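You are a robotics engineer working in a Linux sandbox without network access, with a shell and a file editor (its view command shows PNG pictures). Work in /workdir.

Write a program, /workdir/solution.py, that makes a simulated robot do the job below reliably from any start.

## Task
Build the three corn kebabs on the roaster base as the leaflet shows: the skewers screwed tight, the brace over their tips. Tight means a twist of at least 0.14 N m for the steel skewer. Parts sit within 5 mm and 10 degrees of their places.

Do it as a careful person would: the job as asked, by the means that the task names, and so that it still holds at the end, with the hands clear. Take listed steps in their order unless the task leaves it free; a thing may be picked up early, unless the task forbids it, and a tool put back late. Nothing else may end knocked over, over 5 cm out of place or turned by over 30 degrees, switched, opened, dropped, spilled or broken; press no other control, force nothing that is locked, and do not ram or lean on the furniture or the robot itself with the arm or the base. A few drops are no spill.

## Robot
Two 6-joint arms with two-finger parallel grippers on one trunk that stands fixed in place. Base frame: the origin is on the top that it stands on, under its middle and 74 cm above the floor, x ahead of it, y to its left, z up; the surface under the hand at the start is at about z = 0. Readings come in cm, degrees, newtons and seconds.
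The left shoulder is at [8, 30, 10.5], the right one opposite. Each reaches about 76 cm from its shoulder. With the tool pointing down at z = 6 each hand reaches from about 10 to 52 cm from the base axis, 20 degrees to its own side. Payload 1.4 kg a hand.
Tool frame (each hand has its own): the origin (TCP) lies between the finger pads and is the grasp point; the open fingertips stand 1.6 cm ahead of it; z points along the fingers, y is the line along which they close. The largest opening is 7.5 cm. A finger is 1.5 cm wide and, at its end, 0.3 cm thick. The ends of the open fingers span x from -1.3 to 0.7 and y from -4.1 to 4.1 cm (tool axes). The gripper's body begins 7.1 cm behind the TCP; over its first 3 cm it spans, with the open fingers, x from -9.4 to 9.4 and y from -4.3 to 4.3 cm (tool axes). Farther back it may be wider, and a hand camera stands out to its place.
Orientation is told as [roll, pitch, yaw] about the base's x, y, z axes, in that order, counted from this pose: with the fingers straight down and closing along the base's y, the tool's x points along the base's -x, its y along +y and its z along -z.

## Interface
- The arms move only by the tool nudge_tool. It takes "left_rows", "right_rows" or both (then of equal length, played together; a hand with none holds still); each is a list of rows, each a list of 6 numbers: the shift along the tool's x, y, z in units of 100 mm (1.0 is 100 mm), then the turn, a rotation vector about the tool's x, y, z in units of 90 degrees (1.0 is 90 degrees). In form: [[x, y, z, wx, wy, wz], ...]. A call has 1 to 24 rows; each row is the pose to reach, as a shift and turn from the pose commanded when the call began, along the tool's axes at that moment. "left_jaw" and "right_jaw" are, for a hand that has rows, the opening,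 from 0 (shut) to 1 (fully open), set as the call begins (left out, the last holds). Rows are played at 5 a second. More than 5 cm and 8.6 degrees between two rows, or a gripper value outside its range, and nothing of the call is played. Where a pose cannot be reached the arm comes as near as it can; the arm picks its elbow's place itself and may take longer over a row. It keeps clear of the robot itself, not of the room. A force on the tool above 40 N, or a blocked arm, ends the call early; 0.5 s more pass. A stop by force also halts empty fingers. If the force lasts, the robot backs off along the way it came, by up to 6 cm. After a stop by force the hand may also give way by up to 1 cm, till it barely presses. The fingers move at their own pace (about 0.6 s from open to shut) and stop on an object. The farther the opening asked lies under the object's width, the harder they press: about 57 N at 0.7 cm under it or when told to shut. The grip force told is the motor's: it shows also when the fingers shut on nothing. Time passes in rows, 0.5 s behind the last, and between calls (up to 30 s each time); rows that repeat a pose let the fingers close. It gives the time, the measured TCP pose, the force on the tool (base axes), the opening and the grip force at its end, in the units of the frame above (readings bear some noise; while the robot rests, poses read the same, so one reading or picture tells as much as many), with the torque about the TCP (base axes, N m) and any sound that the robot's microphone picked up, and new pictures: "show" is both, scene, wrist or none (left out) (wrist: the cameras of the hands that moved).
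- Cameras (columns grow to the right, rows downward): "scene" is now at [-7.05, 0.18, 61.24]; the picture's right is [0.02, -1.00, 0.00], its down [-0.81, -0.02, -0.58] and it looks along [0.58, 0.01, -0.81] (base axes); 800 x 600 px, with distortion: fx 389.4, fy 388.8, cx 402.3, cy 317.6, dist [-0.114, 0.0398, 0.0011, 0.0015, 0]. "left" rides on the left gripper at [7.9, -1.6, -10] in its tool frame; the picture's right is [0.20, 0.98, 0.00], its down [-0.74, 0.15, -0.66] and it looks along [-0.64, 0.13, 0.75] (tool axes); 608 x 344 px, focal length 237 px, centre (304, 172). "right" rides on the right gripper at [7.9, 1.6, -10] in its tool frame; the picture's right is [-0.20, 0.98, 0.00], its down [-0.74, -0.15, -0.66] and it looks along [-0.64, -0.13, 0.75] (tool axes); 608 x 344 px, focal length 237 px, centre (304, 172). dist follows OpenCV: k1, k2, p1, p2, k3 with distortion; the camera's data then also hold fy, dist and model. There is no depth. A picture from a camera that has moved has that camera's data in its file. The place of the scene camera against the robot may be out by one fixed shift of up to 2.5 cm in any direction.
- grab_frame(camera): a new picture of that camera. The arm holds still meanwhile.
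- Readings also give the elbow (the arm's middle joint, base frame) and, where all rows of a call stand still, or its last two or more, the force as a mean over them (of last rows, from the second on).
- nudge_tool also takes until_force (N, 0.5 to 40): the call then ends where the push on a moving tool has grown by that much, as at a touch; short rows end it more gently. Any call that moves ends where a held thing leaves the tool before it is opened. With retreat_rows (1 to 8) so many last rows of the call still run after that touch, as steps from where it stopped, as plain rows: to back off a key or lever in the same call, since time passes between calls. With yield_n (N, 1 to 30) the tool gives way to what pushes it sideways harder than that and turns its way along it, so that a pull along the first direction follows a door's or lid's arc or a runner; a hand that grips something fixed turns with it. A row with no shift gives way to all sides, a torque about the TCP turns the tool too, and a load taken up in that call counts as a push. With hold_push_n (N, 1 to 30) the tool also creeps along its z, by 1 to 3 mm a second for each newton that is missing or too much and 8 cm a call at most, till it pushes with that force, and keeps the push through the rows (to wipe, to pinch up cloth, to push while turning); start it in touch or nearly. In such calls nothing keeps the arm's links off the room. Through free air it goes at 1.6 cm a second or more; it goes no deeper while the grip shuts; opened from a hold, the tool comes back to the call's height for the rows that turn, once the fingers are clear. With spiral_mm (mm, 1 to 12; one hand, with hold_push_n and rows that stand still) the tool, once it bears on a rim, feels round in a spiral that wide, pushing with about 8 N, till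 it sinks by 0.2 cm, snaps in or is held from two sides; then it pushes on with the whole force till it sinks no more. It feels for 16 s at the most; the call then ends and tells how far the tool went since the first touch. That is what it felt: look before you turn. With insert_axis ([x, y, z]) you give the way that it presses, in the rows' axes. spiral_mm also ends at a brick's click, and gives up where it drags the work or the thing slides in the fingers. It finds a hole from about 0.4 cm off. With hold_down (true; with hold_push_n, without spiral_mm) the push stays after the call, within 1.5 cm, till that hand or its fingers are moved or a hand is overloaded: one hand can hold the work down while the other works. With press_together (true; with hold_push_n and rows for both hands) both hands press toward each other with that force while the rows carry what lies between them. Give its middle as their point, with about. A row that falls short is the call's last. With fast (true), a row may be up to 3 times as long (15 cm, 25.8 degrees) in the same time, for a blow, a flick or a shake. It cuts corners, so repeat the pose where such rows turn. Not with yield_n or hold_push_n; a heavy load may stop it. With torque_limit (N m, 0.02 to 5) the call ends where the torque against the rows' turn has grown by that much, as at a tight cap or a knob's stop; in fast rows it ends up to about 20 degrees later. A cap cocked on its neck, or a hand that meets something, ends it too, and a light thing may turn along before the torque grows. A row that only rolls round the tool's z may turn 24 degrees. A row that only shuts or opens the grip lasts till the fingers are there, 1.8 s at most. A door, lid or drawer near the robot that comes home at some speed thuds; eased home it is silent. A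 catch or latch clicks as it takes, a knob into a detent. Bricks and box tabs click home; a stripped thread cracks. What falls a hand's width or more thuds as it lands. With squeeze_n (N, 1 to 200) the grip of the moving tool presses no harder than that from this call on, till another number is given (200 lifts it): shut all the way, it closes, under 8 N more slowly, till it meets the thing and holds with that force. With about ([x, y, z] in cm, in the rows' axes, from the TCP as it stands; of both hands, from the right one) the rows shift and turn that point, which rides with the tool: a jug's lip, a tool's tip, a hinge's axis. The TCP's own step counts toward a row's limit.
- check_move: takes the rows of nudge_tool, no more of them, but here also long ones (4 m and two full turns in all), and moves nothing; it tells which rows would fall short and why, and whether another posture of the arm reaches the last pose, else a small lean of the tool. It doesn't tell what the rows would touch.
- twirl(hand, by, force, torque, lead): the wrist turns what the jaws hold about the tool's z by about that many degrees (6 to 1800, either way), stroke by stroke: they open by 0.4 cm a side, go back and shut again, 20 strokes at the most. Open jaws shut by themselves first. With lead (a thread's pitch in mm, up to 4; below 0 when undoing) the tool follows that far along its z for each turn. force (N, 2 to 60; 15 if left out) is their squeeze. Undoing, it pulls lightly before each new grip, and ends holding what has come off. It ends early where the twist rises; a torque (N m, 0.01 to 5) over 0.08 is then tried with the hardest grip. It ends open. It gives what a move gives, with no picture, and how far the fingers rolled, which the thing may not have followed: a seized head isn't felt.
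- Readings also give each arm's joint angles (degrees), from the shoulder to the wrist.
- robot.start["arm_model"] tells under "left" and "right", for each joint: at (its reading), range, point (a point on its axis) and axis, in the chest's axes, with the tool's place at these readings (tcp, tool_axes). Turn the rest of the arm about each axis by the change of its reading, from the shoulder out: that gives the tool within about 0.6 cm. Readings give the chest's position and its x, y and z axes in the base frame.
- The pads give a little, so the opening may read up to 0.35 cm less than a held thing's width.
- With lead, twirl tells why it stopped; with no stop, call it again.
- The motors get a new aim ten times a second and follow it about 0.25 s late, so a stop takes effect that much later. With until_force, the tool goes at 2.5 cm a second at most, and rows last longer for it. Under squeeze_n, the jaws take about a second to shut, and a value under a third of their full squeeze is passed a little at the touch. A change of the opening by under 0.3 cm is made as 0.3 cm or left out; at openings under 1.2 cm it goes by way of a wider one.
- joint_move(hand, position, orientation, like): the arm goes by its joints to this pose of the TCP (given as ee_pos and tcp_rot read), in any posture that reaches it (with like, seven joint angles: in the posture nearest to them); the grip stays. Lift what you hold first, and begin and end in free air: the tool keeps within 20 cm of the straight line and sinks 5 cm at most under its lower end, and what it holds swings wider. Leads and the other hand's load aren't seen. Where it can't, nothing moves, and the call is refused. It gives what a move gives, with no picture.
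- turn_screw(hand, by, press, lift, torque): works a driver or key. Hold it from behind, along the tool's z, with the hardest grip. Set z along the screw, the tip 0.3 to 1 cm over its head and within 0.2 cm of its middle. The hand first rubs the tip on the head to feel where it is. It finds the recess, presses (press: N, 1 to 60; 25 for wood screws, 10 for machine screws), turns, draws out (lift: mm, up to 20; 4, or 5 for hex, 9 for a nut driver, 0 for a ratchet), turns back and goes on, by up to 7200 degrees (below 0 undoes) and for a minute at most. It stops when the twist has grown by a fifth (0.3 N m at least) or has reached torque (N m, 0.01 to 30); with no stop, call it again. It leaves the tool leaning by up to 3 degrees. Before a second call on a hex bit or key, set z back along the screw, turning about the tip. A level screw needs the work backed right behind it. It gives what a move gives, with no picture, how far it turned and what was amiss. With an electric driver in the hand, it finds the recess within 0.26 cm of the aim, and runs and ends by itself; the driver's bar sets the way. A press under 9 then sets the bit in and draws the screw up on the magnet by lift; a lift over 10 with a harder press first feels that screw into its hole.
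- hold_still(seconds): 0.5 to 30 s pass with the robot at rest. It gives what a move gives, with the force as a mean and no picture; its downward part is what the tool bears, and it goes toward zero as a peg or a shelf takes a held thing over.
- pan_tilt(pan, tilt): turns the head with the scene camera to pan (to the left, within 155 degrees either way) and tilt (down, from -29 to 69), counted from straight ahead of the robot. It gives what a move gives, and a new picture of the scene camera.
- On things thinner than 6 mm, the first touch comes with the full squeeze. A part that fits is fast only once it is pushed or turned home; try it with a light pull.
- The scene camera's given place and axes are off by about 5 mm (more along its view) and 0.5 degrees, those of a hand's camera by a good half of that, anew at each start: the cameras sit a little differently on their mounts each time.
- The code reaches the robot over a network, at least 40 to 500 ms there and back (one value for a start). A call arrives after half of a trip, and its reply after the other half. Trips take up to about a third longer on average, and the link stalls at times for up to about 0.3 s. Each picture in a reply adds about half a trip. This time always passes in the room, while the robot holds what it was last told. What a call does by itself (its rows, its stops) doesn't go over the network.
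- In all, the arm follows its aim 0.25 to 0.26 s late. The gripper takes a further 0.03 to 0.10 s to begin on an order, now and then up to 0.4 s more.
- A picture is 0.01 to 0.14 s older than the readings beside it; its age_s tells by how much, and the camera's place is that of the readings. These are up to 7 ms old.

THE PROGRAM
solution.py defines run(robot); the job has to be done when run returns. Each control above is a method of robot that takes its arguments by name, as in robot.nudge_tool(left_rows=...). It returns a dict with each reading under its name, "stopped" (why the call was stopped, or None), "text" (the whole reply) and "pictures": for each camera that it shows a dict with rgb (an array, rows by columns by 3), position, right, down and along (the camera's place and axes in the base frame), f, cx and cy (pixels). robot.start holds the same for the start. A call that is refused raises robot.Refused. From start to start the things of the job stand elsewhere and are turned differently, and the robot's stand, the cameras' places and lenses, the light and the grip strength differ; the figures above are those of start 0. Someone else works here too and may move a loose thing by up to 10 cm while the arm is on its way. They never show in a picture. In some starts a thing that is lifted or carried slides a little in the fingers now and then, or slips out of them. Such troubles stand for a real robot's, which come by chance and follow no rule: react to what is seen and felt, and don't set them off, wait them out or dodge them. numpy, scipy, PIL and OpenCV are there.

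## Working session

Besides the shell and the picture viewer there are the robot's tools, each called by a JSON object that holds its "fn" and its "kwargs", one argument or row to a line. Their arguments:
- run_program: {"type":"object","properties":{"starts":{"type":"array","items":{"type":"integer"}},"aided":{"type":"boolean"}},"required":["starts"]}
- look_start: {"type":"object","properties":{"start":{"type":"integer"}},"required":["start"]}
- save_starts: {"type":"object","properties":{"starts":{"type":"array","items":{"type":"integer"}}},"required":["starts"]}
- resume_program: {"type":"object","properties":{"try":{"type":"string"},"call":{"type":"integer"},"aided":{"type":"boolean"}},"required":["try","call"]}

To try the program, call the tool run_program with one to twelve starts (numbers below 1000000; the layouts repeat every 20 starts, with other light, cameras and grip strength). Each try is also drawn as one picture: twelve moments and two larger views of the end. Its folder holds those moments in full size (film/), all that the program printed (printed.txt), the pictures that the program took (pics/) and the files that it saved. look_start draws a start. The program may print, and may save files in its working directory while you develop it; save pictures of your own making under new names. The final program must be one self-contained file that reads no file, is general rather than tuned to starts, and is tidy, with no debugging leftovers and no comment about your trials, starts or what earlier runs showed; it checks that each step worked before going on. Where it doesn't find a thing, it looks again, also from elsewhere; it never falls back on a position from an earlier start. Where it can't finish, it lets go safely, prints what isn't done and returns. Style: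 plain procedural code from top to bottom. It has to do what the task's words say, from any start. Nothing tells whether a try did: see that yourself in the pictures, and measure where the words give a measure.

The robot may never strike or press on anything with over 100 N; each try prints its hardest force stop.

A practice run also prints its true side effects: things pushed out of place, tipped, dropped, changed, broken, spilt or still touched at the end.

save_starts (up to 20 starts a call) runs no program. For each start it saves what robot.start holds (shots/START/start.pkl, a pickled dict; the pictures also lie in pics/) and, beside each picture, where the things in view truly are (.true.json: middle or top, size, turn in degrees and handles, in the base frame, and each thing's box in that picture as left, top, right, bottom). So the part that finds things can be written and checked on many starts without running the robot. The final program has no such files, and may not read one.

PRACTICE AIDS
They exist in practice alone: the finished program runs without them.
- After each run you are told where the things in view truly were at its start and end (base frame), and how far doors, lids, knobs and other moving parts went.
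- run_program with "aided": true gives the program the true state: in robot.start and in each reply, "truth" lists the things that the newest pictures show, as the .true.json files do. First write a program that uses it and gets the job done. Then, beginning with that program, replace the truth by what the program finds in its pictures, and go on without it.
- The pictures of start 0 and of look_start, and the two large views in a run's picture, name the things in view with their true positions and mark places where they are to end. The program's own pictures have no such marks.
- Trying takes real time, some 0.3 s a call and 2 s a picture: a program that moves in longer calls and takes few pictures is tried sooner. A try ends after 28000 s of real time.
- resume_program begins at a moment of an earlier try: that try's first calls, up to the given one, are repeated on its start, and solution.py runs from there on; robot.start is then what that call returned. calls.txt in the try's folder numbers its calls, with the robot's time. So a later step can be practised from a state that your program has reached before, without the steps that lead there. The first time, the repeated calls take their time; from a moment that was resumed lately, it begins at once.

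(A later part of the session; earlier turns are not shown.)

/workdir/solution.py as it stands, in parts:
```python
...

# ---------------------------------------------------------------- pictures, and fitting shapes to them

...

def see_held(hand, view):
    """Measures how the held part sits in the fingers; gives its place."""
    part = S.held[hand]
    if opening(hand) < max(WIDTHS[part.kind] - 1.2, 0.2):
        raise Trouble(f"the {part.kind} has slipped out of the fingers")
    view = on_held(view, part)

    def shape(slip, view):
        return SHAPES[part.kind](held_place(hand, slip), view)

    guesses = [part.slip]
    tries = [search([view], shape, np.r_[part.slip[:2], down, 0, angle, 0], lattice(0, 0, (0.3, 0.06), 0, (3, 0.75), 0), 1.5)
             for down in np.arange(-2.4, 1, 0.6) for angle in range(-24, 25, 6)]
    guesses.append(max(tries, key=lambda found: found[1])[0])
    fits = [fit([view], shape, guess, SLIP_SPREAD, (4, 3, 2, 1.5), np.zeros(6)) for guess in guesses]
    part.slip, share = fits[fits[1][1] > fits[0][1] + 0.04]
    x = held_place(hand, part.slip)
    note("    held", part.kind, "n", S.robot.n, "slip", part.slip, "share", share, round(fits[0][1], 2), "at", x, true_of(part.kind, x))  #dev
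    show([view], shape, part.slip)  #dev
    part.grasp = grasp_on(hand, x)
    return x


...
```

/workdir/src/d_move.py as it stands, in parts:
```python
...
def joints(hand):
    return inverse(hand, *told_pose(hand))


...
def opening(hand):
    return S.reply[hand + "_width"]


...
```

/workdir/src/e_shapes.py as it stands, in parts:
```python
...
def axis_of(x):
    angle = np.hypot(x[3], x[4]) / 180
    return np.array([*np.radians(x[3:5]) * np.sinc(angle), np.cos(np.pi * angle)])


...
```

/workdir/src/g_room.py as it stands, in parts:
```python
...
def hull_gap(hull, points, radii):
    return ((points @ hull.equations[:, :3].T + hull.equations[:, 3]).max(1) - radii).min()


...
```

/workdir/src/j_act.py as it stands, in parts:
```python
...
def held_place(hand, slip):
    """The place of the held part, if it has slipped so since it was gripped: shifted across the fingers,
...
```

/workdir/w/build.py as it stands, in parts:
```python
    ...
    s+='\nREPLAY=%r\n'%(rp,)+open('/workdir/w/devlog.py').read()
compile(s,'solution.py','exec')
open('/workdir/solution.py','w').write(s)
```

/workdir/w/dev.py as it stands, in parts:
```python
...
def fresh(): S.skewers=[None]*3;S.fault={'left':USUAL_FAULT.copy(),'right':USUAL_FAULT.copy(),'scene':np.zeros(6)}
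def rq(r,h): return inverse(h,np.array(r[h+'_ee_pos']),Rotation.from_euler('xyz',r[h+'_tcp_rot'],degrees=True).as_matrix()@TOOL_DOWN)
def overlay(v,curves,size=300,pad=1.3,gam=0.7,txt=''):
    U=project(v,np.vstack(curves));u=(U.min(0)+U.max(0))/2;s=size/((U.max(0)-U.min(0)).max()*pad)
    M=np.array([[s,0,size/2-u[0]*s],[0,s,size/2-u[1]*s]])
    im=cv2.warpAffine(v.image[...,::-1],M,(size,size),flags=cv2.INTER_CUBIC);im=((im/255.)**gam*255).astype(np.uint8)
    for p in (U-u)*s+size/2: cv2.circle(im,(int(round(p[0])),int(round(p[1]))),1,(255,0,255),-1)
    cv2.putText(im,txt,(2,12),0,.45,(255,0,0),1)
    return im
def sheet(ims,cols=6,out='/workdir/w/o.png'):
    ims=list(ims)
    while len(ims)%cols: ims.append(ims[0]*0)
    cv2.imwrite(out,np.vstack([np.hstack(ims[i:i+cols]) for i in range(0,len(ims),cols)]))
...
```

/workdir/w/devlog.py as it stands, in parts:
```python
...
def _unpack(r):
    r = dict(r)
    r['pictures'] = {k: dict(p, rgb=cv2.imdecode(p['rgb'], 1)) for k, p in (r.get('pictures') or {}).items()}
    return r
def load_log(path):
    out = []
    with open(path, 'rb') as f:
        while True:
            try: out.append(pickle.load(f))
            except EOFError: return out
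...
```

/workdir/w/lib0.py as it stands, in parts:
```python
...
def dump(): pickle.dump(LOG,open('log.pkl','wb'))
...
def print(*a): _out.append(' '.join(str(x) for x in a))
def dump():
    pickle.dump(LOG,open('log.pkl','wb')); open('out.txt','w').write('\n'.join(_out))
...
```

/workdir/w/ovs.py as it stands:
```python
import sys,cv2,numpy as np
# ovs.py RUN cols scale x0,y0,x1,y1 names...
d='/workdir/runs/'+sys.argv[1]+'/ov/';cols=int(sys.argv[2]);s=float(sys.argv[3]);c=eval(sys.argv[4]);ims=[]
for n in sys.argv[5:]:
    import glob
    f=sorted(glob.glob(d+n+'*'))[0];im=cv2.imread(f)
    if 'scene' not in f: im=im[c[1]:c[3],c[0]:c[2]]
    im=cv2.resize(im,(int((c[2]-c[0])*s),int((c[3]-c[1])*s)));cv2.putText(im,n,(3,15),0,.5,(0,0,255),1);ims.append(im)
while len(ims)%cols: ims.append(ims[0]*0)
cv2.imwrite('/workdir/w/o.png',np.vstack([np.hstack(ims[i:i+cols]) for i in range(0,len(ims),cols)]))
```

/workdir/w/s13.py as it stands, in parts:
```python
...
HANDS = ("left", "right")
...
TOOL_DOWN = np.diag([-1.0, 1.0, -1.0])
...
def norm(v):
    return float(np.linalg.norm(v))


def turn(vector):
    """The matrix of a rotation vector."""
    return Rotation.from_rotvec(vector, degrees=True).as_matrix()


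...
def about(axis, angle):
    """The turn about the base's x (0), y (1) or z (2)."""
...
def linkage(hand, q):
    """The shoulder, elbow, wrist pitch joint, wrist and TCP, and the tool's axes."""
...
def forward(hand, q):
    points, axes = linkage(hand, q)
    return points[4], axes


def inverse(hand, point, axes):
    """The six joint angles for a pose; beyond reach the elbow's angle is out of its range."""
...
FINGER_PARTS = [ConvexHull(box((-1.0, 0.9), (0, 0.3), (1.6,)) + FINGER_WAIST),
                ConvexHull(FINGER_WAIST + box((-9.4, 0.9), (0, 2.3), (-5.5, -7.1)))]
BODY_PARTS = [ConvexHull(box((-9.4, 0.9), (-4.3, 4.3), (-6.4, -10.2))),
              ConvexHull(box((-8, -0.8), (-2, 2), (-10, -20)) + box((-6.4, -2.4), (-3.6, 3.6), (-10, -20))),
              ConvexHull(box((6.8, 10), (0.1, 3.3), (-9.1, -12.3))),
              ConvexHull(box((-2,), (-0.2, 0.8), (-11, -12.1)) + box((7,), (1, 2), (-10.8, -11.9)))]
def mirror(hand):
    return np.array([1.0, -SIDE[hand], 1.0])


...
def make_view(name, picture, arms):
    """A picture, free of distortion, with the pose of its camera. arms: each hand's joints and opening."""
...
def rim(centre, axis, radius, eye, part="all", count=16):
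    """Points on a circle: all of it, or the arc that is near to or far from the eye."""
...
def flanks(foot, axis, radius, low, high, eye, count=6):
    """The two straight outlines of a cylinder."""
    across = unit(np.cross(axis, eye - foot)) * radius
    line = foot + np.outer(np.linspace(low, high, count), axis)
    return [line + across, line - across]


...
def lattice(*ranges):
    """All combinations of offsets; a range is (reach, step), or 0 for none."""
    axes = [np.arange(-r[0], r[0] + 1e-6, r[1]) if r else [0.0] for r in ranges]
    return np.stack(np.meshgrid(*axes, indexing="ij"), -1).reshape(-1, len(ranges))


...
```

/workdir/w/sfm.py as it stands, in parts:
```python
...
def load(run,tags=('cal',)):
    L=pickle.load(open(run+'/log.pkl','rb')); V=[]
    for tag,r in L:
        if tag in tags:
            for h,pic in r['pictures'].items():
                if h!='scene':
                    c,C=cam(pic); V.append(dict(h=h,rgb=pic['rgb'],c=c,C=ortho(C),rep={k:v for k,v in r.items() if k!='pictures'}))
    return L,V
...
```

```bash
cd /workdir; cat > w/t23.py <<'E'
exec(open('/workdir/w/dev.py').read())
def calls(name,hand):
    L=load_log('/workdir/runs/%s/log.pkl'%name);cmd=None;out=[]
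    for n,e in enumerate(L):
        nm,kw,r=e
        if nm=='joint_move' and kw['hand']==hand:
            cmd=(np.array(kw['position']),Rotation.from_euler('xyz',kw['orientation'],degrees=True).as_matrix()@TOOL_DOWN);pc=inverse(hand,*cmd);pq=rq(r,hand);continue
        if 'time' not in r or cmd is None: continue
        q=rq(r,hand)
        if hand+'_rows' in kw:
            rows=np.array(kw[hand+'_rows']);P=[(cmd[0]+cmd[1]@w[:3]*10,cmd[1]@turn(w[3:]*90)) for w in rows];cmd=P[-1];Q=np.array([inverse(hand,*p) for p in P])
            if r['stopped']: cmd=None;continue
            out.append(SimpleNamespace(n=n,Q=Q,c0=pc,q0=pq,q=q,r=r,kw=kw));pc=Q[-1]
        elif nm=='hold_still': out.append(SimpleNamespace(n=n,Q=pc[None][:0],c0=pc,q0=pq,q=q,r=r,kw=kw))
        pq=q
    return out
if __name__=='__main__':
  for c in calls(sys.argv[1],sys.argv[2])[int(sys.argv[3]):int(sys.argv[4])]:
    e=c.Q[-1] if len(c.Q) else c.c0
    if len(sys.argv)>5 or abs(e-c.c0).max()<.01: print(c.n,len(c.Q),'t%.1f'%c.r['time'],'dcmd',e-c.c0,'lag0',c.c0-c.q0,'dq',c.q-c.q0)
E
python3 w/t23.py 015_start1 left 0 200 | head -30; ls w/e1*.py; python3 w/t23.py 014_start0 right 0 70 all
```

```text
164 5 t269.1 dcmd [0. 0. 0. 0. 0. 0.] lag0 [-0.01  0.37 -0.34  0.2   0.04  0.22] dq [ 0.04  0.11  0.01 -0.25  0.12  0.21]
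166 2 t276.3 dcmd [0. 0. 0. 0. 0. 0.] lag0 [ 0.04  0.32 -0.46  0.69 -0.25 -0.48] dq [ 0.04 -0.02  0.05 -0.04 -0.1  -0.03]
169 5 t285.4 dcmd [0. 0. 0. 0. 0. 0.] lag0 [-0.11  0.7  -0.75  0.63  0.16  0.42] dq [ 0.02  0.35 -0.26 -0.01  0.12  0.28]
171 2 t292.7 dcmd [0. 0. 0. 0. 0. 0.] lag0 [-0.07  0.43 -0.7   0.9   0.04 -0.6 ] dq [ 0.04  0.28 -0.54  0.67 -0.07 -0.43]
174 5 t301.8 dcmd [0. 0. 0. 0. 0. 0.] lag0 [-0.11  0.22 -0.16  0.08  0.34  0.19] dq [-0.    0.32 -0.45  0.02  0.2  -0.04]
176 2 t309.0 dcmd [0. 0. 0. 0. 0. 0.] lag0 [ 0.07  0.42 -0.69  0.87 -0.16 -0.62] dq [ 0.18  0.05 -0.11  0.04 -0.21 -0.34]
179 5 t318.0 dcmd [0. 0. 0. 0. 0. 0.] lag0 [-0.16  0.31 -0.17  0.27  0.26  0.51] dq [-0.01  0.1  -0.12 -0.02  0.14  0.57]
181 2 t325.4 dcmd [0. 0. 0. 0. 0. 0.] lag0 [ 0.07  0.47 -0.66  0.97 -0.09 -0.87] dq [ 0.02  0.25 -0.35  0.59 -0.07 -0.06]
184 5 t334.4 dcmd [0. 0. 0. 0. 0. 0.] lag0 [-0.19  0.49 -0.58  0.36  0.15  0.31] dq [-0.13  0.21 -0.3  -0.1   0.13  0.35]
186 2 t341.6 dcmd [0. 0. 0. 0. 0. 0.] lag0 [ 0.05  0.52 -0.79  1.01 -0.08 -0.75] dq [ 0.1   0.41 -0.74  0.82 -0.08 -0.42]
191 5 t353.0 dcmd [0. 0. 0. 0. 0. 0.] lag0 [ 0.07 -0.54  0.44 -0.05 -0.1  -0.25] dq [-0.04 -0.27  0.34 -0.63 -0.09  0.09]
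193 2 t360.3 dcmd [0. 0. 0. 0. 0. 0.] lag0 [-0.02 -0.05 -0.21  0.32 -0.58 -0.27] dq [ 0.02  0.03 -0.09 -0.03 -0.3  -0.18]
196 5 t369.1 dcmd [0. 0. 0. 0. 0. 0.] lag0 [ 0.02  0.51 -0.7   0.44  0.04  0.21] dq [ 0.01  0.16 -0.18 -0.24  0.11  0.11]
198 2 t376.3 dcmd [0. 0. 0. 0. 0. 0.] lag0 [-0.09  0.26 -0.34  0.71 -0.27 -0.75] dq [-0.09  0.06 -0.03  0.18 -0.03 -0.06]
208 5 t397.6 dcmd [0. 0. 0. 0. 0. 0.] lag0 [ 0.13  0.76 -0.91  0.63 -0.09  0.22] dq [ 0.05  0.79 -1.1   0.61  0.06  0.24]
275 5 t502.4 dcmd [0. 0. 0. 0. 0. 0.] lag0 [-0.1  -0.16 -0.06 -0.07 -0.02  0.16] dq [-0.12 -0.04  0.06 -0.39  0.16  0.32]
278 2 t512.2 dcmd [0. 0. 0. 0. 0. 0.] lag0 [-0.02 -0.53  0.17  0.01 -0.01 -0.38] dq [-0.05 -0.04 -0.03  0.16  0.03 -0.15]
282 5 t523.8 dcmd [0. 0. 0. 0. 0. 0.] lag0 [ 0.09 -0.21  0.24 -0.13 -0.11 -0.03] dq [ 0.01 -0.    0.01 -0.1   0.04  0.09]
285 2 t533.6 dcmd [0. 0. 0. 0. 0. 0.] lag0 [ 0.18 -0.49  0.34  0.01 -0.28 -0.96] dq [ 0.02 -0.42  0.53 -0.11 -0.04 -0.82]
289 5 t545.1 dcmd [0. 0. 0. 0. 0. 0.] lag0 [-0.17 -0.41  0.4  -0.16  0.03  0.42] dq [-0.01  0.08 -0.11  0.16  0.06  0.  ]
292 2 t554.9 dcmd [0. 0. 0. 0. 0. 0.] lag0 [ 0.02 -0.31  0.09  0.1  -0.05 -0.61] dq [-0.08 -0.03  0.01  0.12  0.02 -0.32]
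296 5 t566.3 dcmd [0. 0. 0. 0. 0. 0.] lag0 [-0.11 -0.33  0.2  -0.26 -0.01  0.17] dq [ 0.04 -0.12  0.05 -0.28 -0.07  0.07]
299 2 t576.0 dcmd [0. 0. 0. 0. 0. 0.] lag0 [ 0.11 -0.57  0.36 -0.1  -0.15 -0.81] dq [ 0.01 -0.13  0.01  0.03 -0.05 -0.11]
303 5 t587.4 dcmd [0. 0. 0. 0. 0. 0.] lag0 [-0.2  -0.37  0.31 -0.33 -0.    0.46] dq [-0.24 -0.04  0.01 -0.25  0.14  0.54]
306 2 t597.2 dcmd [0. 0. 0. 0. 0. 0.] lag0 [ 0.14 -0.45  0.3  -0.25 -0.17 -0.34] dq [-0.03 -0.24  0.2  -0.09  0.04 -0.17]
317 5 t623.2 dcmd [0. 0. 0. 0. 0. 0.] lag0 [ 0.23  0.57 -0.51  0.37 -0.32  0.36] dq [ 0.04  0.12 -0.14 -0.01  0.07  0.05]
439 5 t792.8 dcmd [0. 0. 0. 0. 0. 0.] lag0 [-0.22  0.04 -0.14  0.17  0.    0.28] dq [-0.19 -0.05 -0.06 -0.01  0.05  0.25]
442 2 t801.6 dcmd [0. 0. 0. 0. 0. 0.] lag0 [-0.21  0.39 -0.65  0.65 -0.21 -0.4 ] dq [-0.09 -0.03  0.02 -0.11  0.09  0.02]
446 5 t812.0 dcmd [0. 0. 0. 0. 0. 0.] lag0 [ 0.07  0.22 -0.06  0.11 -0.26  0.17] dq [ 0.11  0.11 -0.03 -0.04 -0.22  0.02]
449 2 t820.7 dcmd [0. 0. 0. 0. 0. 0.] lag0 [-0.15  0.12 -0.19  0.34 -0.24 -0.72] dq [-0.15  0.03 -0.1   0.22 -0.09 -0.18]
w/e1.py
w/e10.py
w/e11.py
w/e16.py
3 1 t4.5 dcmd [0. 0. 0. 0. 0. 0.] lag0 [ 0.27  0.39 -0.35 -0.23 -0.19 -0.15] dq [ 0.24  0.22 -0.28  0.06  0.13  0.05]
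4 1 t5.5 dcmd [0. 0. 0. 0. 0. 0.] lag0 [ 0.04  0.17 -0.07 -0.3  -0.32 -0.2 ] dq [ 0.   -0.1   0.15 -0.15 -0.    0.  ]
5 1 t6.6 dcmd [0. 0. 0. 0. 0. 0.] lag0 [ 0.04  0.27 -0.22 -0.14 -0.32 -0.2 ] dq [ 0.    0.01 -0.03  0.02  0.    0.  ]
6 1 t7.8 dcmd [0. 0. 0. 0. 0. 0.] lag0 [ 0.04  0.27 -0.19 -0.17 -0.32 -0.2 ] dq [ 0.    0.03 -0.04  0.01 -0.   -0.  ]
7 1 t8.9 dcmd [0. 0. 0. 0. 0. 0.] lag0 [ 0.03  0.23 -0.15 -0.18 -0.32 -0.2 ] dq [0. 0. 0. 0. 0. 0.]
8 1 t10.0 dcmd [0. 0. 0. 0. 0. 0.] lag0 [ 0.03  0.23 -0.15 -0.18 -0.32 -0.2 ] dq [ 0.    0.01 -0.03  0.02  0.    0.  ]
9 1 t11.1 dcmd [0. 0. 0. 0. 0. 0.] lag0 [ 0.03  0.23 -0.13 -0.2  -0.32 -0.2 ] dq [0. 0. 0. 0. 0. 0.]
10 1 t12.2 dcmd [0. 0. 0. 0. 0. 0.] lag0 [ 0.03  0.23 -0.13 -0.2  -0.32 -0.2 ] dq [ 0.01  0.02 -0.02  0.   -0.01 -0.01]
11 1 t13.3 dcmd [ 0.3  0.  -0.   0.   0.  -0. ] lag0 [ 0.02  0.21 -0.11 -0.2  -0.31 -0.19] dq [ 0.09  0.1   0.   -0.01 -0.1  -0.17]
12 1 t14.4 dcmd [ 0.3 -0.   0.   0.  -0.  -0. ] lag0 [ 0.23  0.11 -0.11 -0.19 -0.22 -0.02] dq [ 0.3  -0.01  0.08 -0.07 -0.05  0.09]
13 1 t15.4 dcmd [ 0.3  0.   0.   0.   0.  -0. ] lag0 [ 0.23  0.12 -0.19 -0.12 -0.17 -0.11] dq [ 0.37  0.03 -0.16  0.03  0.01 -0.15]
14 1 t16.5 dcmd [ 0.3 -0.   0.  -0.   0.   0. ] lag0 [ 0.16  0.09 -0.03 -0.16 -0.18  0.04] dq [ 0.23  0.03 -0.06  0.03  0.14  0.06]
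15 1 t17.6 dcmd [ 0.3  0.  -0.   0.  -0.  -0. ] lag0 [ 0.23  0.06  0.03 -0.18 -0.32 -0.03] dq [ 0.35  0.05 -0.11  0.06 -0.07 -0.13]
16 1 t18.7 dcmd [ 0.3  0.   0.   0.  -0.  -0. ] lag0 [ 0.19  0.01  0.13 -0.24 -0.24  0.1 ] dq [ 0.29  0.11 -0.1  -0.    0.01  0.01]
17 1 t19.8 dcmd [-0.3  0.   0.   0.   0.   0. ] lag0 [ 0.2  -0.09  0.24 -0.24 -0.25  0.09] dq [-0.13  0.   -0.02  0.02 -0.04  0.11]
18 1 t21.0 dcmd [-0.3 -0.   0.  -0.   0.  -0. ] lag0 [ 0.02 -0.09  0.26 -0.26 -0.21 -0.02] dq [-0.29 -0.05  0.06 -0.01  0.09  0.16]
19 1 t22.1 dcmd [-0.3  0.  -0.   0.  -0.  -0. ] lag0 [ 0.01 -0.05  0.21 -0.25 -0.31 -0.18] dq [-0.22  0.06 -0.05 -0.01 -0.04 -0.24]
20 1 t23.2 dcmd [-0.3  0.  -0.   0.   0.   0. ] lag0 [-0.06 -0.11  0.25 -0.24 -0.27  0.06] dq [-0.23  0.02 -0.03  0.01 -0.09  0.02]
21 1 t24.3 dcmd [-0.3  0.  -0.   0.   0.  -0. ] lag0 [-0.14 -0.13  0.28 -0.25 -0.18  0.03] dq [-0.43 -0.01  0.01 -0.    0.07  0.12]
22 1 t25.4 dcmd [-0.3 -0.   0.  -0.  -0.  -0. ] lag0 [-0.   -0.12  0.27 -0.25 -0.25 -0.08] dq [-0.17 -0.01 -0.01  0.02 -0.06 -0.11]
23 1 t26.5 dcmd [-0.3  0.   0.   0.   0.  -0. ] lag0 [-0.13 -0.12  0.29 -0.27 -0.18  0.03] dq [-0.35  0.01  0.06 -0.07 -0.02 -0.04]
24 1 t27.5 dcmd [-0.3 -0.   0.   0.   0.   0. ] lag0 [-0.08 -0.12  0.23 -0.2  -0.16  0.07] dq [-0.38 -0.02  0.02 -0.    0.04  0.07]
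25 1 t28.6 dcmd [ 0.6  0.   0.  -0.  -0.  -0. ] lag0 [-0.  -0.1  0.2 -0.2 -0.2  0. ] dq [ 0.31  0.01 -0.05  0.05 -0.   -0.01]
26 1 t29.7 dcmd [ 0.   0.3 -0.   0.  -0.  -0. ] lag0 [ 0.29 -0.11  0.26 -0.24 -0.2   0.01] dq [-0.07  0.04  0.09 -0.13  0.03  0.06]
27 1 t30.8 dcmd [-0.   0.3 -0.   0.   0.   0. ] lag0 [ 0.35  0.15  0.17 -0.11 -0.23 -0.05] dq [ 0.33 -0.13  0.4  -0.16 -0.36 -0.11]
28 1 t31.9 dcmd [-0.   0.3  0.  -0.   0.   0. ] lag0 [ 0.03  0.58 -0.23  0.05  0.13  0.06] dq [ 0.01  0.67 -0.06  0.09  0.01 -0.02]
29 1 t33.0 dcmd [ 0.   0.3  0.   0.  -0.  -0. ] lag0 [ 0.01  0.21 -0.17 -0.04  0.13  0.08] dq [-0.1  -0.07  0.19 -0.41 -0.01  0.  ]
30 1 t34.1 dcmd [ 0.   0.3  0.  -0.  -0.   0. ] lag0 [ 0.11  0.58 -0.36  0.38  0.13  0.08] dq [ 0.11  0.45 -0.15  0.2   0.   -0.02]
31 1 t35.2 dcmd [ 0.   0.3 -0.   0.   0.  -0. ] lag0 [ 0.    0.43 -0.21  0.18  0.13  0.1 ] dq [0.04 0.33 0.06 0.02 0.03 0.05]
32 1 t36.3 dcmd [ 0.  -0.3  0.  -0.   0.   0. ] lag0 [-0.04  0.4  -0.26  0.16  0.1   0.05] dq [-0.03  0.06 -0.13  0.17 -0.03 -0.07]
33 1 t37.4 dcmd [ 0.  -0.3 -0.   0.  -0.  -0. ] lag0 [-0.02  0.04 -0.14 -0.01  0.13  0.12] dq [-0.07 -0.05 -0.73  0.58  0.03  0.06]
34 1 t38.5 dcmd [ 0.  -0.3  0.  -0.  -0.   0. ] lag0 [ 0.05 -0.21  0.6  -0.59  0.1   0.06] dq [-0.08 -0.2   0.21 -0.41  0.13  0.07]
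35 1 t39.6 dcmd [ 0.  -0.3 -0.   0.   0.   0. ] lag0 [ 0.13 -0.31  0.39 -0.18 -0.03 -0.02] dq [ 0.05 -0.14 -0.    0.05 -0.03 -0.05]
36 1 t40.7 dcmd [ 0.  -0.3  0.  -0.   0.  -0. ] lag0 [ 0.08 -0.46  0.39 -0.23 -0.    0.03] dq [-0.02 -0.58  0.23 -0.16  0.    0.02]
37 1 t41.8 dcmd [ 0.  -0.3  0.   0.  -0.   0. ] lag0 [ 0.1  -0.18  0.16 -0.07 -0.    0.01] dq [ 0.04  0.09 -0.12  0.24 -0.02 -0.04]
38 1 t42.9 dcmd [ 0.  -0.3 -0.   0.   0.   0. ] lag0 [ 0.06 -0.57  0.28 -0.31  0.01  0.04] dq [-0.03 -0.16  0.03 -0.07  0.01  0.03]
39 1 t44.0 dcmd [ 0.  -0.3  0.  -0.  -0.  -0. ] lag0 [ 0.09 -0.71  0.25 -0.24 -0.    0.01] dq [ 0.01 -0.36 -0.14  0.09 -0.01 -0.  ]
40 1 t45.1 dcmd [ 0.   0.6 -0.   0.  -0.   0. ] lag0 [ 0.08 -0.65  0.39 -0.34  0.01  0.02] dq [ 0.03 -0.01  0.07 -0.16 -0.02 -0.02]
41 1 t46.2 dcmd [ 0.  -0.   0.3  0.  -0.   0. ] lag0 [ 0.05 -0.04  0.32 -0.18  0.03  0.04] dq [ 0.05 -0.03  0.56 -0.23 -0.02 -0.04]
42 1 t47.3 dcmd [ 0.   0.   0.3  0.  -0.   0. ] lag0 [ 0.01 -0.02  0.06  0.06  0.04  0.08] dq [-0.05 -0.05  0.15 -0.1   0.02  0.04]
43 1 t48.5 dcmd [-0.  -0.   0.3  0.   0.   0. ] lag0 [0.05 0.03 0.21 0.16 0.02 0.04] dq [ 0.07  0.13 -0.07  0.24  0.07  0.11]
44 1 t49.6 dcmd [ 0.   0.   0.3  0.  -0.  -0. ] lag0 [-0.02 -0.1   0.58 -0.08 -0.05 -0.07] dq [-0.07 -0.02  0.2  -0.08 -0.01 -0.02]
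45 1 t50.7 dcmd [-0.   0.   0.3  0.   0.   0. ] lag0 [ 0.06 -0.08  0.68  0.   -0.04 -0.04] dq [ 0.05  0.04  0.69 -0.02  0.03  0.04]
46 1 t51.8 dcmd [ 0.  -0.   0.3  0.   0.   0. ] lag0 [ 0.   -0.12  0.3   0.02 -0.07 -0.08] dq [-0.09  0.01  0.33  0.36  0.01 -0.01]
47 1 t53.0 dcmd [ 0.   0.  -0.3  0.  -0.   0. ] lag0 [ 0.1  -0.13  0.26 -0.33 -0.08 -0.07] dq [-0.05 -0.04  0.12 -0.48 -0.03 -0.04]
48 1 t54.0 dcmd [ 0.  -0.  -0.3 -0.  -0.  -0. ] lag0 [ 0.14 -0.09 -0.16  0.15 -0.05 -0.03] dq [ 0.06 -0.01 -0.44  0.25  0.01  0.03]
49 1 t55.2 dcmd [-0.   0.  -0.3  0.   0.   0. ] lag0 [ 0.08 -0.08 -0.02 -0.1  -0.06 -0.06] dq [ 0.12 -0.   -0.03 -0.06 -0.21 -0.02]
50 1 t56.3 dcmd [ 0.   0.  -0.3  0.  -0.  -0. ] lag0 [-0.04 -0.08 -0.29 -0.04  0.15 -0.04] dq [-0.02  0.01 -0.05 -0.17  0.06 -0.06]
51 1 t57.4 dcmd [ 0.  -0.  -0.3  0.   0.  -0. ] lag0 [-0.02 -0.09 -0.54  0.13  0.09  0.02] dq [ 0.04  0.03 -0.51  0.08  0.02  0.06]
52 1 t58.5 dcmd [ 0.  -0.  -0.3 -0.  -0.   0. ] lag0 [-0.06 -0.12 -0.33  0.05  0.07 -0.03] dq [-0.13 -0.16 -0.09 -0.25  0.01  0.03]
53 1 t59.6 dcmd [ 0.   0.  -0.3 -0.   0.  -0. ] lag0 [ 0.08  0.04 -0.54  0.3   0.06 -0.06] dq [ 0.11  0.1  -0.69  0.19 -0.06 -0.09]
54 1 t60.7 dcmd [-0.   0.  -0.3  0.   0.   0. ] lag0 [-0.04 -0.06 -0.15  0.11  0.12  0.03] dq [-0.23  0.11 -0.71  0.41  0.06  0.11]
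55 1 t62.0 dcmd [ 0.  -0.   0.6  0.  -0.  -0. ] lag0 [ 0.19 -0.17  0.26 -0.29  0.06 -0.08] dq [ 0.21 -0.14  1.54 -0.7  -0.05 -0.1 ]
56 1 t63.1 dcmd [ 0.   0.   0.   0.3  0.  -0. ] lag0 [-0.02 -0.03 -0.68  0.41  0.1   0.02] dq [ 0.1  -0.    0.02  0.09 -0.05 -0.09]
57 1 t64.2 dcmd [-0.   0.   0.   0.3  0.   0. ] lag0 [-0.12 -0.03 -0.7   0.62  0.15  0.1 ] dq [-0.03 -0.12  0.12 -0.    0.01  0.03]
58 1 t65.4 dcmd [ 0.   0.   0.   0.3 -0.  -0. ] lag0 [-0.09  0.1  -0.82  0.92  0.14  0.08] dq [ 0.01  0.15 -0.32  0.67  0.   -0.02]
59 1 t66.5 dcmd [ 0.   0.  -0.   0.3 -0.  -0. ] lag0 [-0.1  -0.05 -0.5   0.55  0.13  0.1 ] dq [-0.07 -0.11  0.26  0.05  0.04  0.06]
60 1 t67.6 dcmd [0.  0.  0.  0.3 0.  0. ] lag0 [-0.03  0.06 -0.76  0.8   0.1   0.03] dq [ 0.04  0.07 -0.24  0.48 -0.02 -0.04]
61 1 t68.8 dcmd [ 0.   0.   0.   0.3  0.  -0. ] lag0 [-0.07 -0.01 -0.52  0.62  0.11  0.07] dq [-0.23 -0.03 -0.03  0.36  0.17  0.11]
62 1 t69.9 dcmd [ 0.   0.   0.  -0.3 -0.   0. ] lag0 [ 0.16  0.02 -0.49  0.56 -0.05 -0.04] dq [ 0.22 -0.02 -0.27  0.19 -0.06 -0.11]
63 1 t71.0 dcmd [ 0.  -0.  -0.  -0.3 -0.  -0. ] lag0 [-0.06  0.04 -0.21  0.07  0.01  0.07] dq [ 0.05 -0.02  0.   -0.08 -0.23 -0.05]
64 1 t72.2 dcmd [ 0.   0.   0.  -0.3  0.  -0. ] lag0 [-0.12  0.06 -0.22 -0.15  0.23  0.12] dq [-0.08  0.03  0.03 -0.37  0.13  0.07]
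65 1 t73.3 dcmd [-0.  -0.   0.  -0.3  0.   0. ] lag0 [-0.04  0.03 -0.25 -0.08  0.1   0.05] dq [ 0.06 -0.05  0.04 -0.09 -0.03 -0.05]
66 1 t74.4 dcmd [ 0.   0.  -0.  -0.3 -0.  -0. ] lag0 [-0.1   0.07 -0.29 -0.29  0.13  0.1 ] dq [ 0.03  0.05 -0.11 -0.33 -0.02 -0.03]
67 1 t75.5 dcmd [ 0.  -0.   0.  -0.3 -0.  -0. ] lag0 [-0.14  0.03 -0.17 -0.25  0.16  0.13] dq [-0.09 -0.11  0.15 -0.55  0.14  0.09]
68 1 t76.6 dcmd [ 0.   0.   0.  -0.3  0.  -0. ] lag0 [-0.04  0.13 -0.33 -0.01  0.02  0.04] dq [ 0.04  0.06 -0.14  0.08 -0.02 -0.03]
69 1 t77.7 dcmd [ 0.  -0.   0.  -0.3  0.  -0. ] lag0 [-0.08  0.07 -0.18 -0.39  0.04  0.07] dq [-0.16  0.    0.06 -0.66  0.02  0.06]
70 1 t78.8 dcmd [ 0.   0.  -0.   0.6 -0.  -0. ] lag0 [ 0.08  0.07 -0.24 -0.03  0.02  0.01] dq [ 0.16  0.01  0.15  0.24 -0.13 -0.06]
71 1 t79.9 dcmd [ 0.   0.   0.   0.   0.3 -0. ] lag0 [-0.08  0.06 -0.39  0.33  0.14  0.07] dq [0. 0. 0. 0. 0. 0.]
72 1 t81.0 dcmd [ 0.   0.  -0.   0.   0.3  0. ] lag0 [-0.08  0.06 -0.39  0.33  0.44  0.07] dq [-0.08  0.02 -0.01 -0.12  0.49  0.16]
```

```bash
cd /workdir; cat > w/t24.py <<'E'
exec(open('/workdir/w/t23.py').read().split("if __name__")[0])
rows=[]
for name in ['015_start0','015_start1','015_start2','015_start5','016_start0','016_start2','016_start5']:
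  for hand in HANDS:
    C=calls(name,hand)
    rows+= [(name,hand,c) for c in C]
pickle.dump([(a,b,c.n,c.Q,c.c0,c.q0,c.q,c.r[b+'_ft_force'],c.r[b+'_width'],c.r[b+'_gripper_force']) for a,b,c in rows],open('/workdir/w/cal/calls.pkl','wb'))
print(len(rows))
E
python3 w/t24.py; cat > w/t25.py <<'E'
exec(open('/workdir/w/dev.py').read())
R=pickle.load(open('/workdir/w/cal/calls.pkl','rb'))
def jac(h,q): return np.transpose([(forward(h,q+.01*e)[0]-forward(h,q)[0])*100 for e in np.eye(6)])
for lab,sel in (('long',lambda Q,c0:len(Q)>=7),('mid',lambda Q,c0:3<=len(Q)<7 and abs(Q[-1]-c0).max()>1),('one',lambda Q,c0:len(Q)==1),('zero',lambda Q,c0:abs(Q[-1]-c0).max()<.01)):
  D=[r for r in R if len(r[3]) and sel(r[3],r[4]) and r[7][2]<2.5]
  print(lab,len(D))
  res=np.zeros((len(D),6))
  for j in range(6):
    X=[];y=[]
    for name,h,n,Q,c0,q0,q,F,w,g in D:
        P=np.vstack([c0,Q])[:,j];J=[.2,.5,.7,.6,.3,.35][j];s=np.clip((c0-q0)[j],-J,J)
        for d in np.diff(P): s=np.clip(s+d,-J,J)
        X.append([s/J,P[-1]-P[-2],P[-2]-P[max(len(P)-3,0)],1,g>20,(c0-q0)[j]]);y.append((Q[-1]-q)[j])
    X=np.array(X,float);y=np.array(y);b=np.linalg.lstsq(X,y,rcond=None)[0];res[:,j]=y-X@b
    print('  j',j+1,b,'sd %.2f -> %.2f'%(y.std(),res[:,j].std()))
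  E=np.array([about(2,-r[6][0])@jac(r[1],r[6])@e for r,e in zip(D,res)]);print('  cart radial,tang,z',E.std(0));print(np.corrcoef(res.T)[1:4,1:4].ravel())
E
python3 w/t25.py
```

```text
1851
long 408
  j 1 [ 0.16  0.    0.02  0.   -0.06  0.08] sd 0.21 -> 0.14
  j 2 [ 0.23  0.06  0.06  0.02 -0.06  0.21] sd 0.40 -> 0.23
  j 3 [ 0.22  0.09  0.03 -0.04 -0.04  0.09] sd 0.48 -> 0.34
  j 4 [ 0.17  0.03  0.04 -0.02  0.1   0.22] sd 0.42 -> 0.34
  j 5 [ 0.17  1.23 -0.5   0.01 -0.1   0.26] sd 0.32 -> 0.22
  j 6 [ 0.26  0.02  0.01 -0.01 -0.07  0.19] sd 0.38 -> 0.23
  cart radial,tang,z [0.1  0.1  0.14]
[ 1.   -0.73  0.6  -0.73  1.   -0.66  0.6  -0.66  1.  ]
mid 455
  j 1 [ 0.1  -4.04  2.06  0.02 -0.04  0.62] sd 0.30 -> 0.20
  j 2 [ 0.36 -5.42  2.74 -0.12  0.08  0.47] sd 0.59 -> 0.38
  j 3 [ 0.45 -4.36  2.15  0.12 -0.04  1.11] sd 1.65 -> 0.73
  j 4 [ 0.05  5.08 -2.4  -0.05  0.02  0.9 ] sd 1.92 -> 0.86
  j 5 [ 0.08 -9.77  4.99 -0.02  0.03  0.62] sd 0.46 -> 0.24
  j 6 [  0.09 -12.61   6.36  -0.04   0.05   0.8 ] sd 0.44 -> 0.24
  cart radial,tang,z [0.26 0.13 0.42]
[ 1.    0.06 -0.27  0.06  1.   -0.64 -0.27 -0.64  1.  ]
one 728
  j 1 [-0.    0.32 -0.    0.01 -0.02  0.69] sd 0.17 -> 0.10
  j 2 [ 0.13  0.41 -0.   -0.01 -0.12  0.47] sd 0.37 -> 0.13
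  j 3 [ 0.18  0.18 -0.   -0.02 -0.13  0.29] sd 0.38 -> 0.25
  j 4 [ 0.07  0.28 -0.   -0.02 -0.27  0.55] sd 0.53 -> 0.29
  j 5 [-0.06  0.52 -0.   -0.01  0.    0.8 ] sd 0.28 -> 0.16
  j 6 [ 0.09  0.14 -0.   -0.05  0.04  0.48] sd 0.23 -> 0.13
  cart radial,tang,z [0.09 0.08 0.11]
[ 1.   -0.57  0.43 -0.57  1.   -0.61  0.43 -0.61  1.  ]
zero 215
  j 1 [ 0.02  0.   -0.   -0.    0.02  0.7 ] sd 0.16 -> 0.07
  j 2 [ 0.18  0.    0.   -0.   -0.02  0.23] sd 0.31 -> 0.20
  j 3 [ 0.43 -0.    0.    0.06 -0.05 -0.06] sd 0.42 -> 0.34
  j 4 [-0.41  0.    0.    0.    0.04  1.08] sd 0.46 -> 0.33
  j 5 [-0.22  0.   -0.   -0.03 -0.08  1.22] sd 0.31 -> 0.20
  j 6 [ 0.04  0.   -0.   -0.03 -0.03  0.37] sd 0.23 -> 0.16
  cart radial,tang,z [0.09 0.05 0.13]
[ 1.   -0.69  0.59 -0.69  1.   -0.75  0.59 -0.75  1.  ]
```

```bash
cd /workdir; cat > w/rp.py <<'E'
# exec'd helper: replay(RUN, upto, code, hook) runs the run's own solution offline; returns its namespace
import glob,sys,os
def replay(name,upto=10**6,code=None,hook=None):
    d=glob.glob('/workdir/runs/'+name)[0]
    src=open(code or d+'/solution.py').read()
    ns={};exec(compile(src,'solution.py','exec'),ns)
    if hook: hook(ns)
    cwd=os.getcwd();os.chdir(d)
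    ns['REPLAY']=(d+'/log.pkl',upto);ns['run'](None);os.chdir(cwd);return ns
E
cat > w/dump1.py <<'E'
exec(open('/workdir/w/rp.py').read())
import pickle,copy
for name in sys.argv[1:]:
    out=[]
    def hook(ns):
        S=ns['S'];old=ns['see_held']
        def see_held(hand,view):
            n=S.robot.n;both=S.robot.old[n][1].get('camera')=='scene'
            out.append(dict(n=n,both=both,hand=hand,state=copy.deepcopy({k:getattr(S,k) for k in('fault','base','skewers','held')}),reply={k:v for k,v in S.reply.items() if k!='pictures'},truth=S.robot.truth))
            return old(hand,view)
        ns['see_held']=see_held
    replay(name,hook=hook)
    pickle.dump(out,open('/workdir/w/cal/H%s.pkl'%name,'wb'));print(name,len(out))
E
(python3 w/dump1.py 015_start0 015_start1 016_start0 016_start5 & python3 w/dump1.py 015_start2 015_start5 016_start2; wait) 2>&1 | tail; python3 - <<'E'
import pickle,collections,re
o=pickle.load(open('/workdir/runs/016_start1/self.pkl','rb'))
c=collections.Counter(re.sub(r'[-\d.]+','#',t) for q,g,t in o)
for k,v in c.most_common(12): print(v,k[:330])
E
```

```text
Trouble: the skewer does not get tight

015_start0 12
py", line 1496, in take
    raise Trouble(f"the {hand} hand is held up on its way to the {part.kind}")
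Trouble: the left hand is held up on its way to the corn

015_start1 51
016_start0 49
016_start5 50
573 every row is in reach
82 left hand would fall short: row # (row #: the arm would meet the robot's body; short by # cm and # degrees; no clear posture reaches the last pose from here; it does with the tool turned by [#, #, #] degrees about the base axes)
23 left hand would fall short: row # (row #: the arm would meet the robot's body; short by # cm and # degrees; no clear posture reaches the last pose from here)
9 left hand would fall short: row #, # (row #: the arm would meet the robot's body; short by # cm and # degrees; no clear posture reaches the last pose from here; it does with the tool turned by [#, #, #] degrees about the base axes)
6 left hand would fall short: row # (row #: joint # at its end (# is at the shoulder); short by # cm and # degrees; another posture of the arm reaches the last pose)
3 left hand would fall short: row #, # (row #: the arm would meet the robot's body; short by # cm and # degrees; no clear posture reaches the last pose from here)
2 left hand would fall short: row #, # (row #: the arm would meet the robot's body; short by # cm and # degrees; another posture of the arm reaches the last pose)
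2 left hand would fall short: row # (row #: the arm would meet the robot's body; short by # cm and # degrees; another posture of the arm reaches the last pose)
```

```bash
cd /workdir; ls w/cal/H*; cat > w/t26.py <<'E'
exec(open('/workdir/w/dev.py').read())
fresh();S.boards=[];S.fault['left'][:]=0
o=pickle.load(open('/workdir/runs/016_start1/self.pkl','rb'))
bad=np.array(['body' in t for q,g,t in o]);g=np.array([g for q,g,t in o]);Q=np.array([q for q,g,t in o])
print(np.histogram(g[bad],np.arange(-3,8))[0],np.histogram(g[~bad],np.arange(-3,8))[0])
def feats(q):
    knots,axes=linkage('left',q);point=knots[4]
    sets={'col':np.linspace([6,30,0],[6,30,7],5),'sh':knots[:1],'up':np.linspace(knots[0],knots[1],12)[1:]}
    f={}
    for k,P in sets.items():
        local=(P-point)@axes*mirror('left')
        for i,p in enumerate(BODY_PARTS): f[k+str(i)]=hull_gap(p,local,0)
        f[k+'f']=min(hull_gap(p,np.c_[local[:,0],abs(local[:,1])-3.75,local[:,2]],0) for p in FINGER_PARTS)
        f[k+'w']=cdist(P,np.linspace(knots[2],knots[3],4)).min()
    return f
F=[feats(q) for q in Q];keys=list(F[0]);X=np.array([[f[k] for k in keys] for f in F])
left=bad.copy()
for i,k in enumerate(keys): print(k,'good min',np.sort(X[~bad,i])[[0,2,5,15]],'bad below',(X[bad,i]<np.sort(X[~bad,i])[2]).sum())
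th=np.array([np.sort(X[~bad,i])[2] for i in range(len(keys))])
rest=bad&~(X<th).any(1);print(bad.sum(),rest.sum());print(keys)
for i in np.flatnonzero(rest)[:25]: print(Q[i],np.round(X[i]-th,1)[[0,1,2,4,6,7,8,10,12,13,14]],o[i][2][28:110])
E
python3 w/t26.py
```

```text
w/cal/H015_start0.pkl
w/cal/H015_start1.pkl
w/cal/H015_start2.pkl
w/cal/H015_start5.pkl
w/cal/H016_start0.pkl
w/cal/H016_start2.pkl
w/cal/H016_start5.pkl
[ 4  1 62 33 12  3  1  0  0  0] [  0   2  94 107 117  98  83  49  11   7]
col0 good min [5.55 6.16 6.4  7.11] bad below 18
col1 good min [ 8.82  9.45 10.05 10.38] bad below 39
col2 good min [4.26 4.36 5.71 6.12] bad below 9
col3 good min [5.8  6.15 7.14 7.59] bad below 18
colf good min [4.58 5.02 5.4  6.4 ] bad below 22
colw good min [14.68 15.63 16.08 17.12] bad below 15
sh0 good min [3.24 3.93 4.34 4.86] bad below 13
sh1 good min [5.5  6.68 7.24 7.92] bad below 33
sh2 good min [3.65 3.95 4.02 4.48] bad below 18
sh3 good min [5.09 5.33 5.59 5.92] bad below 24
shf good min [3.23 3.81 4.01 4.35] bad below 44
shw good min [10.97 11.77 12.28 13.63] bad below 15
up0 good min [4.25 4.55 4.86 5.51] bad below 12
up1 good min [6.59 7.04 7.78 8.16] bad below 37
up2 good min [1.83 3.02 3.26 3.94] bad below 6
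up3 good min [4.26 4.64 5.03 5.6 ] bad below 7
upf good min [3.35 3.88 4.19 5.03] bad below 14
upw good min [11.01 11.23 12.18 13.55] bad below 11
121 27
['col0', 'col1', 'col2', 'col3', 'colf', 'colw', 'sh0', 'sh1', 'sh2', 'sh3', 'shf', 'shw', 'up0', 'up1', 'up2', 'up3', 'upf', 'upw']
[-93.17 -59.43 149.6   55.19  34.23  39.15] [4.3 2.7 1.9 5.5 3.1 2.1 0.7 3.2 2.5 2.1 3.3] row 4 (row 4: the arm would meet the robot's body; short by 1.2 cm and 3.0 degrees
[ -40.77  -27.64  139.69   74.78  -34.74 -101.86] [3.2 1.4 6.  3.2 3.4 1.5 4.4 1.8 3.9 2.1 6.4] row 4 (row 4: the arm would meet the robot's body; short by 0.9 cm and 5.0 degrees
[ 62.17 -34.9  154.16  44.1  -58.63 -70.7 ] [2.7 3.6 5.5 2.  2.9 2.7 3.9 3.5 3.6 2.2 6.2] row 4 (row 4: the arm would meet the robot's body; short by 1.1 cm and 7.0 degrees
[-76.65 -28.65 137.8   69.8  -15.87 -86.19] [4.1 1.5 6.9 4.7 4.3 2.3 5.3 2.8 4.9 3.1 7.4] row 4 (row 4: the arm would meet the robot's body; short by 1.6 cm and 9.0 degrees
[-60.98 -20.63 146.51  59.65  14.03 111.77] [ 3.9  1.3 10.1  3.2  4.2  2.2  9.8  2.6  4.4  2.6 11.7] row 4 (row 4: the arm would meet the robot's body; short by 0.7 cm and 1.0 degrees
[-50.62 -25.81 149.6   56.15  -8.53 -89.64] [3.7 1.2 6.6 3.1 4.  1.9 6.  2.3 4.4 2.6 7.3] row 4 (row 4: the arm would meet the robot's body; short by 0.8 cm and 5.0 degrees
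[-91.63   2.37 127.36  58.44  37.4  103.3 ] [13.8 11.3 20.  13.2 14.1 12.1 18.5 12.3 12.5 11.  18.6] row 4 (row 4: the arm would meet the robot's body; short by 4.6 cm and 7.0 degrees
[-64.33 -25.48 146.56  56.51  -7.46 -72.05] [3.9 1.3 6.7 3.2 4.2 2.1 5.2 2.4 4.5 2.8 7.1] row 4 (row 4: the arm would meet the robot's body; short by 0.7 cm and 4.0 degrees
[-67.1  -25.93 148.05  59.13  23.13  93.18] [ 3.8  1.2 10.   3.1  4.   1.9  8.4  2.2  4.4  2.6 10.3] row 4 (row 4: the arm would meet the robot's body; short by 1.0 cm and 1.0 degrees
[ 46.24 -37.13 137.96  74.74  11.5   68.75] [0.7 1.1 6.8 1.6 1.  0.6 5.3 0.1 1.7 1.2 7.6] row 4 (row 4: the arm would meet the robot's body; short by 0.8 cm and 5.0 degrees
[-59.26 -36.31 144.88  64.78 -20.75 -71.8 ] [1.4 1.3 4.2 1.  1.7 1.4 2.7 0.  2.4 1.8 4.9] row 4 (row 4: the arm would meet the robot's body; short by 2.9 cm and 14.0 degree
[-42.08 -43.   162.28  21.77  18.75  21.68] [3.9 2.3 1.9 5.  4.  1.4 1.9 7.2 5.7 1.4 5.1] row 4 (row 4: the arm would meet the robot's body; short by 2.7 cm and 4.0 degrees
[-49.05 -34.32 143.75  69.27  24.2   86.82] [1.9 0.2 8.1 1.8 2.1 0.5 6.5 0.5 2.9 1.1 8.8] row 4 (row 4: the arm would meet the robot's body; short by 1.2 cm and 2.0 degrees
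[-40.28 -31.99 138.13  83.74  35.52 106.67] [1.2 0.6 7.4 1.9 1.4 0.8 5.8 0.1 2.1 0.3 8. ] row 4 (row 4: the arm would meet the robot's body; short by 0.6 cm and 3.0 degrees
[-78.03 -32.84 140.06  73.73  -8.68 -96.33] [2.2 0.7 5.7 3.1 2.4 0.4 6.4 1.3 3.1 1.3 7.8] row 4 (row 4: the arm would meet the robot's body; short by 5.7 cm and 254.0 degre
[  4.71 -29.74 145.13  62.98  -3.76 -66.56] [2.2 0.1 5.  2.  2.6 0.9 3.6 1.  3.1 1.5 5.6] row 4 (row 4: the arm would meet the robot's body; short by 0.6 cm and 2.0 degrees
[-57.13 -51.97 160.73  18.42   0.21   0.16] [6.4 4.8 0.7 7.5 4.9 3.5 2.7 8.1 6.6 3.  6.1] row 4 (row 4: the arm would meet the robot's body; short by 1.3 cm and 3.0 degrees
[-32.86 -36.67 132.01  81.06  -6.68 -61.63] [3.7 4.  8.2 1.4 2.6 3.4 5.2 0.3 0.9 1.1 4.2] row 4 (row 4: the arm would meet the robot's body; short by 0.5 cm and 3.0 degrees
[-84.51 -32.04 149.49  65.97  39.21  95.4 ] [1.6 0.2 7.8 1.  1.8 0.1 6.2 0.2 2.4 0.7 8.4] row 4 (row 4: the arm would meet the robot's body; short by 1.3 cm and 4.0 degrees
[-97.12  -2.64 130.24  66.66  60.21 106.32] [11.4  8.8 17.6 10.5 11.6  9.6 16.   9.4 11.1  9.3 17. ] row 4 (row 4: the arm would meet the robot's body; short by 0.4 cm and 1.0 degrees
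[-58.81 -37.76 156.39  40.36 -28.5  -51.17] [0.6 2.7 3.1 1.8 0.8 2.3 1.8 3.  1.4 2.5 4. ] row 4 (row 4: the arm would meet the robot's body; short by 1.3 cm and 4.0 degrees
[-54.36 -27.88 152.13  46.53 -37.09 -74.94] [3.7 2.9 6.5 2.6 4.  2.6 4.9 2.3 4.4 2.7 7. ] row 4 (row 4: the arm would meet the robot's body; short by 1.5 cm and 6.0 degrees
[-12.98 -36.94 139.12  76.64 -13.1  -84.84] [1.  1.1 5.3 2.  1.2 0.5 3.2 0.4 2.  0.3 4.6] row 4 (row 4: the arm would meet the robot's body; short by 1.2 cm and 7.0 degrees
[-66.   -32.75 144.73  64.87  15.57  78.43] [2.4 0.2 8.6 2.1 2.7 0.7 7.  1.  3.3 1.5 9.2] row 4 (row 4: the arm would meet the robot's body; short by 0.9 cm and 0.0 degrees
[ 25.23 -32.49 143.93  64.72 -11.59 -71.51] [2.2 0.6 5.  2.1 2.5 1.1 3.5 0.9 3.1 1.6 5.7] row 4 (row 4: the arm would meet the robot's body; short by 0.7 cm and 2.0 degrees
```

```bash
cd /workdir; cat > w/t27.py <<'E'
exec(open('/workdir/w/dev.py').read())
fresh();S.boards=[];S.fault['left'][:]=0
o=pickle.load(open('/workdir/runs/016_start1/self.pkl','rb'))
bad=np.array(['body' in t for q,g,t in o]);Q=np.array([q for q,g,t in o])
TP=lattice((12,1.5),(4,2),(15,1.5))+[0,0,-12]
names=['col%d'%z for z in range(0,16,2)]+['sh']+['up%d'%k for k in range(1,8)]+['mast%d'%z for z in range(0,40,8)]
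D=[]
for q in Q:
    k,ax=linkage('left',q);B=np.vstack([[[6,30,z] for z in range(0,16,2)],k[:1],np.linspace(k[0],k[1],8)[1:],[[-3,0,z] for z in range(0,40,8)]])
    D.append(cdist(k[4]+TP@ax.T,B).astype(np.float32))
D=np.array(D);th=np.sort(D[~bad],0)[3];left=bad.copy();fp=np.zeros(len(Q),bool)
for it in range(10):
    cover=(D[left]<th).sum(0);i,j=np.unravel_index(cover.argmax(),cover.shape)
    left&=~(D[:,i,j]<th[i,j]);fp|=~bad&(D[:,i,j]<th[i,j]);print(TP[i],names[j],th[i,j],cover.max(),left.sum(),fp.sum())
E
python3 w/t27.py
```

```text
[-3.  0. -6.] sh 11.153618 62 59 3
[  7.5  -2.  -12. ] col10 8.481688 21 38 6
[ 0.  -2.  -1.5] col2 12.709904 13 25 8
[-10.5   2.  -18. ] col14 14.819394 7 18 11
[-1.5 -2.  -6. ] col14 10.268583 4 14 14
[-3.  4.  0.] col2 11.361065 3 11 16
[-12.  -4. -27.] mast24 11.498274 2 9 19
[-12.  -4.   3.] mast8 8.665907 2 7 22
[ -7.5   0.  -27. ] col14 16.378036 2 5 25
[-12.  -4. -27.] up1 18.413462 1 4 28
```

```bash
cd /workdir
cat > w/hd.py <<'E'
exec(open('/workdir/w/dev.py').read())
def cases(name):
    L=load_log('/workdir/runs/%s/log.pkl'%name)
    for d in pickle.load(open('/workdir/w/cal/H%s.pkl'%name,'rb')):
        vars(S).update(d['state']);S.reply=d['reply'];hand=d['hand'];n=d['n']
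        arms={h:(joints(h),opening(h)) for h in HANDS}
        pic=lambda n,h: make_view(h,_unpack(L[n][2])['pictures'][h],arms)
        T=[t for m in (n,n-d['both']) for t in L[m][2].get('truth') or []]
        yield SimpleNamespace(n=n,hand=hand,part=S.held[hand],wrist=pic(n-d['both'],hand),scene=pic(n,'scene') if d['both'] else None,T=T)
def tz(c,x):
    T=[t for t in c.T if t['name']=='steel skewer' and norm(np.array(t['centre'][:2])-x[:2])<3]
    return (T[0]['foot_top_z'][1]-13.5,T[0]['tilt']) if T else (np.nan,0)
E
cat > w/t28.py <<'E'
exec(open('/workdir/w/hd.py').read())
ims=[]
for name,ns in (('015_start2',(82,84,87,101,256)),('016_start5',(82,84,87,92,112)),('016_start2',(81,82,83,84,87,92))):
  for c in cases(name):
    if c.n in ns:
        x=held_place(c.hand,np.zeros(6))
        ims.append(overlay(c.wrist,[rim(x[:3]+axis_of(x)*1.85,axis_of(x),1.27,c.wrist.eye,count=8),rim(x[:3],axis_of(x),1.27,c.wrist.eye,'near',6),*flanks(x[:3],axis_of(x),.2,2,5,c.wrist.eye,4)],360,1.15,.5,str(c.n)))
sheet(ims,5)
E
python3 w/t28.py
```

```text
(no output)
```

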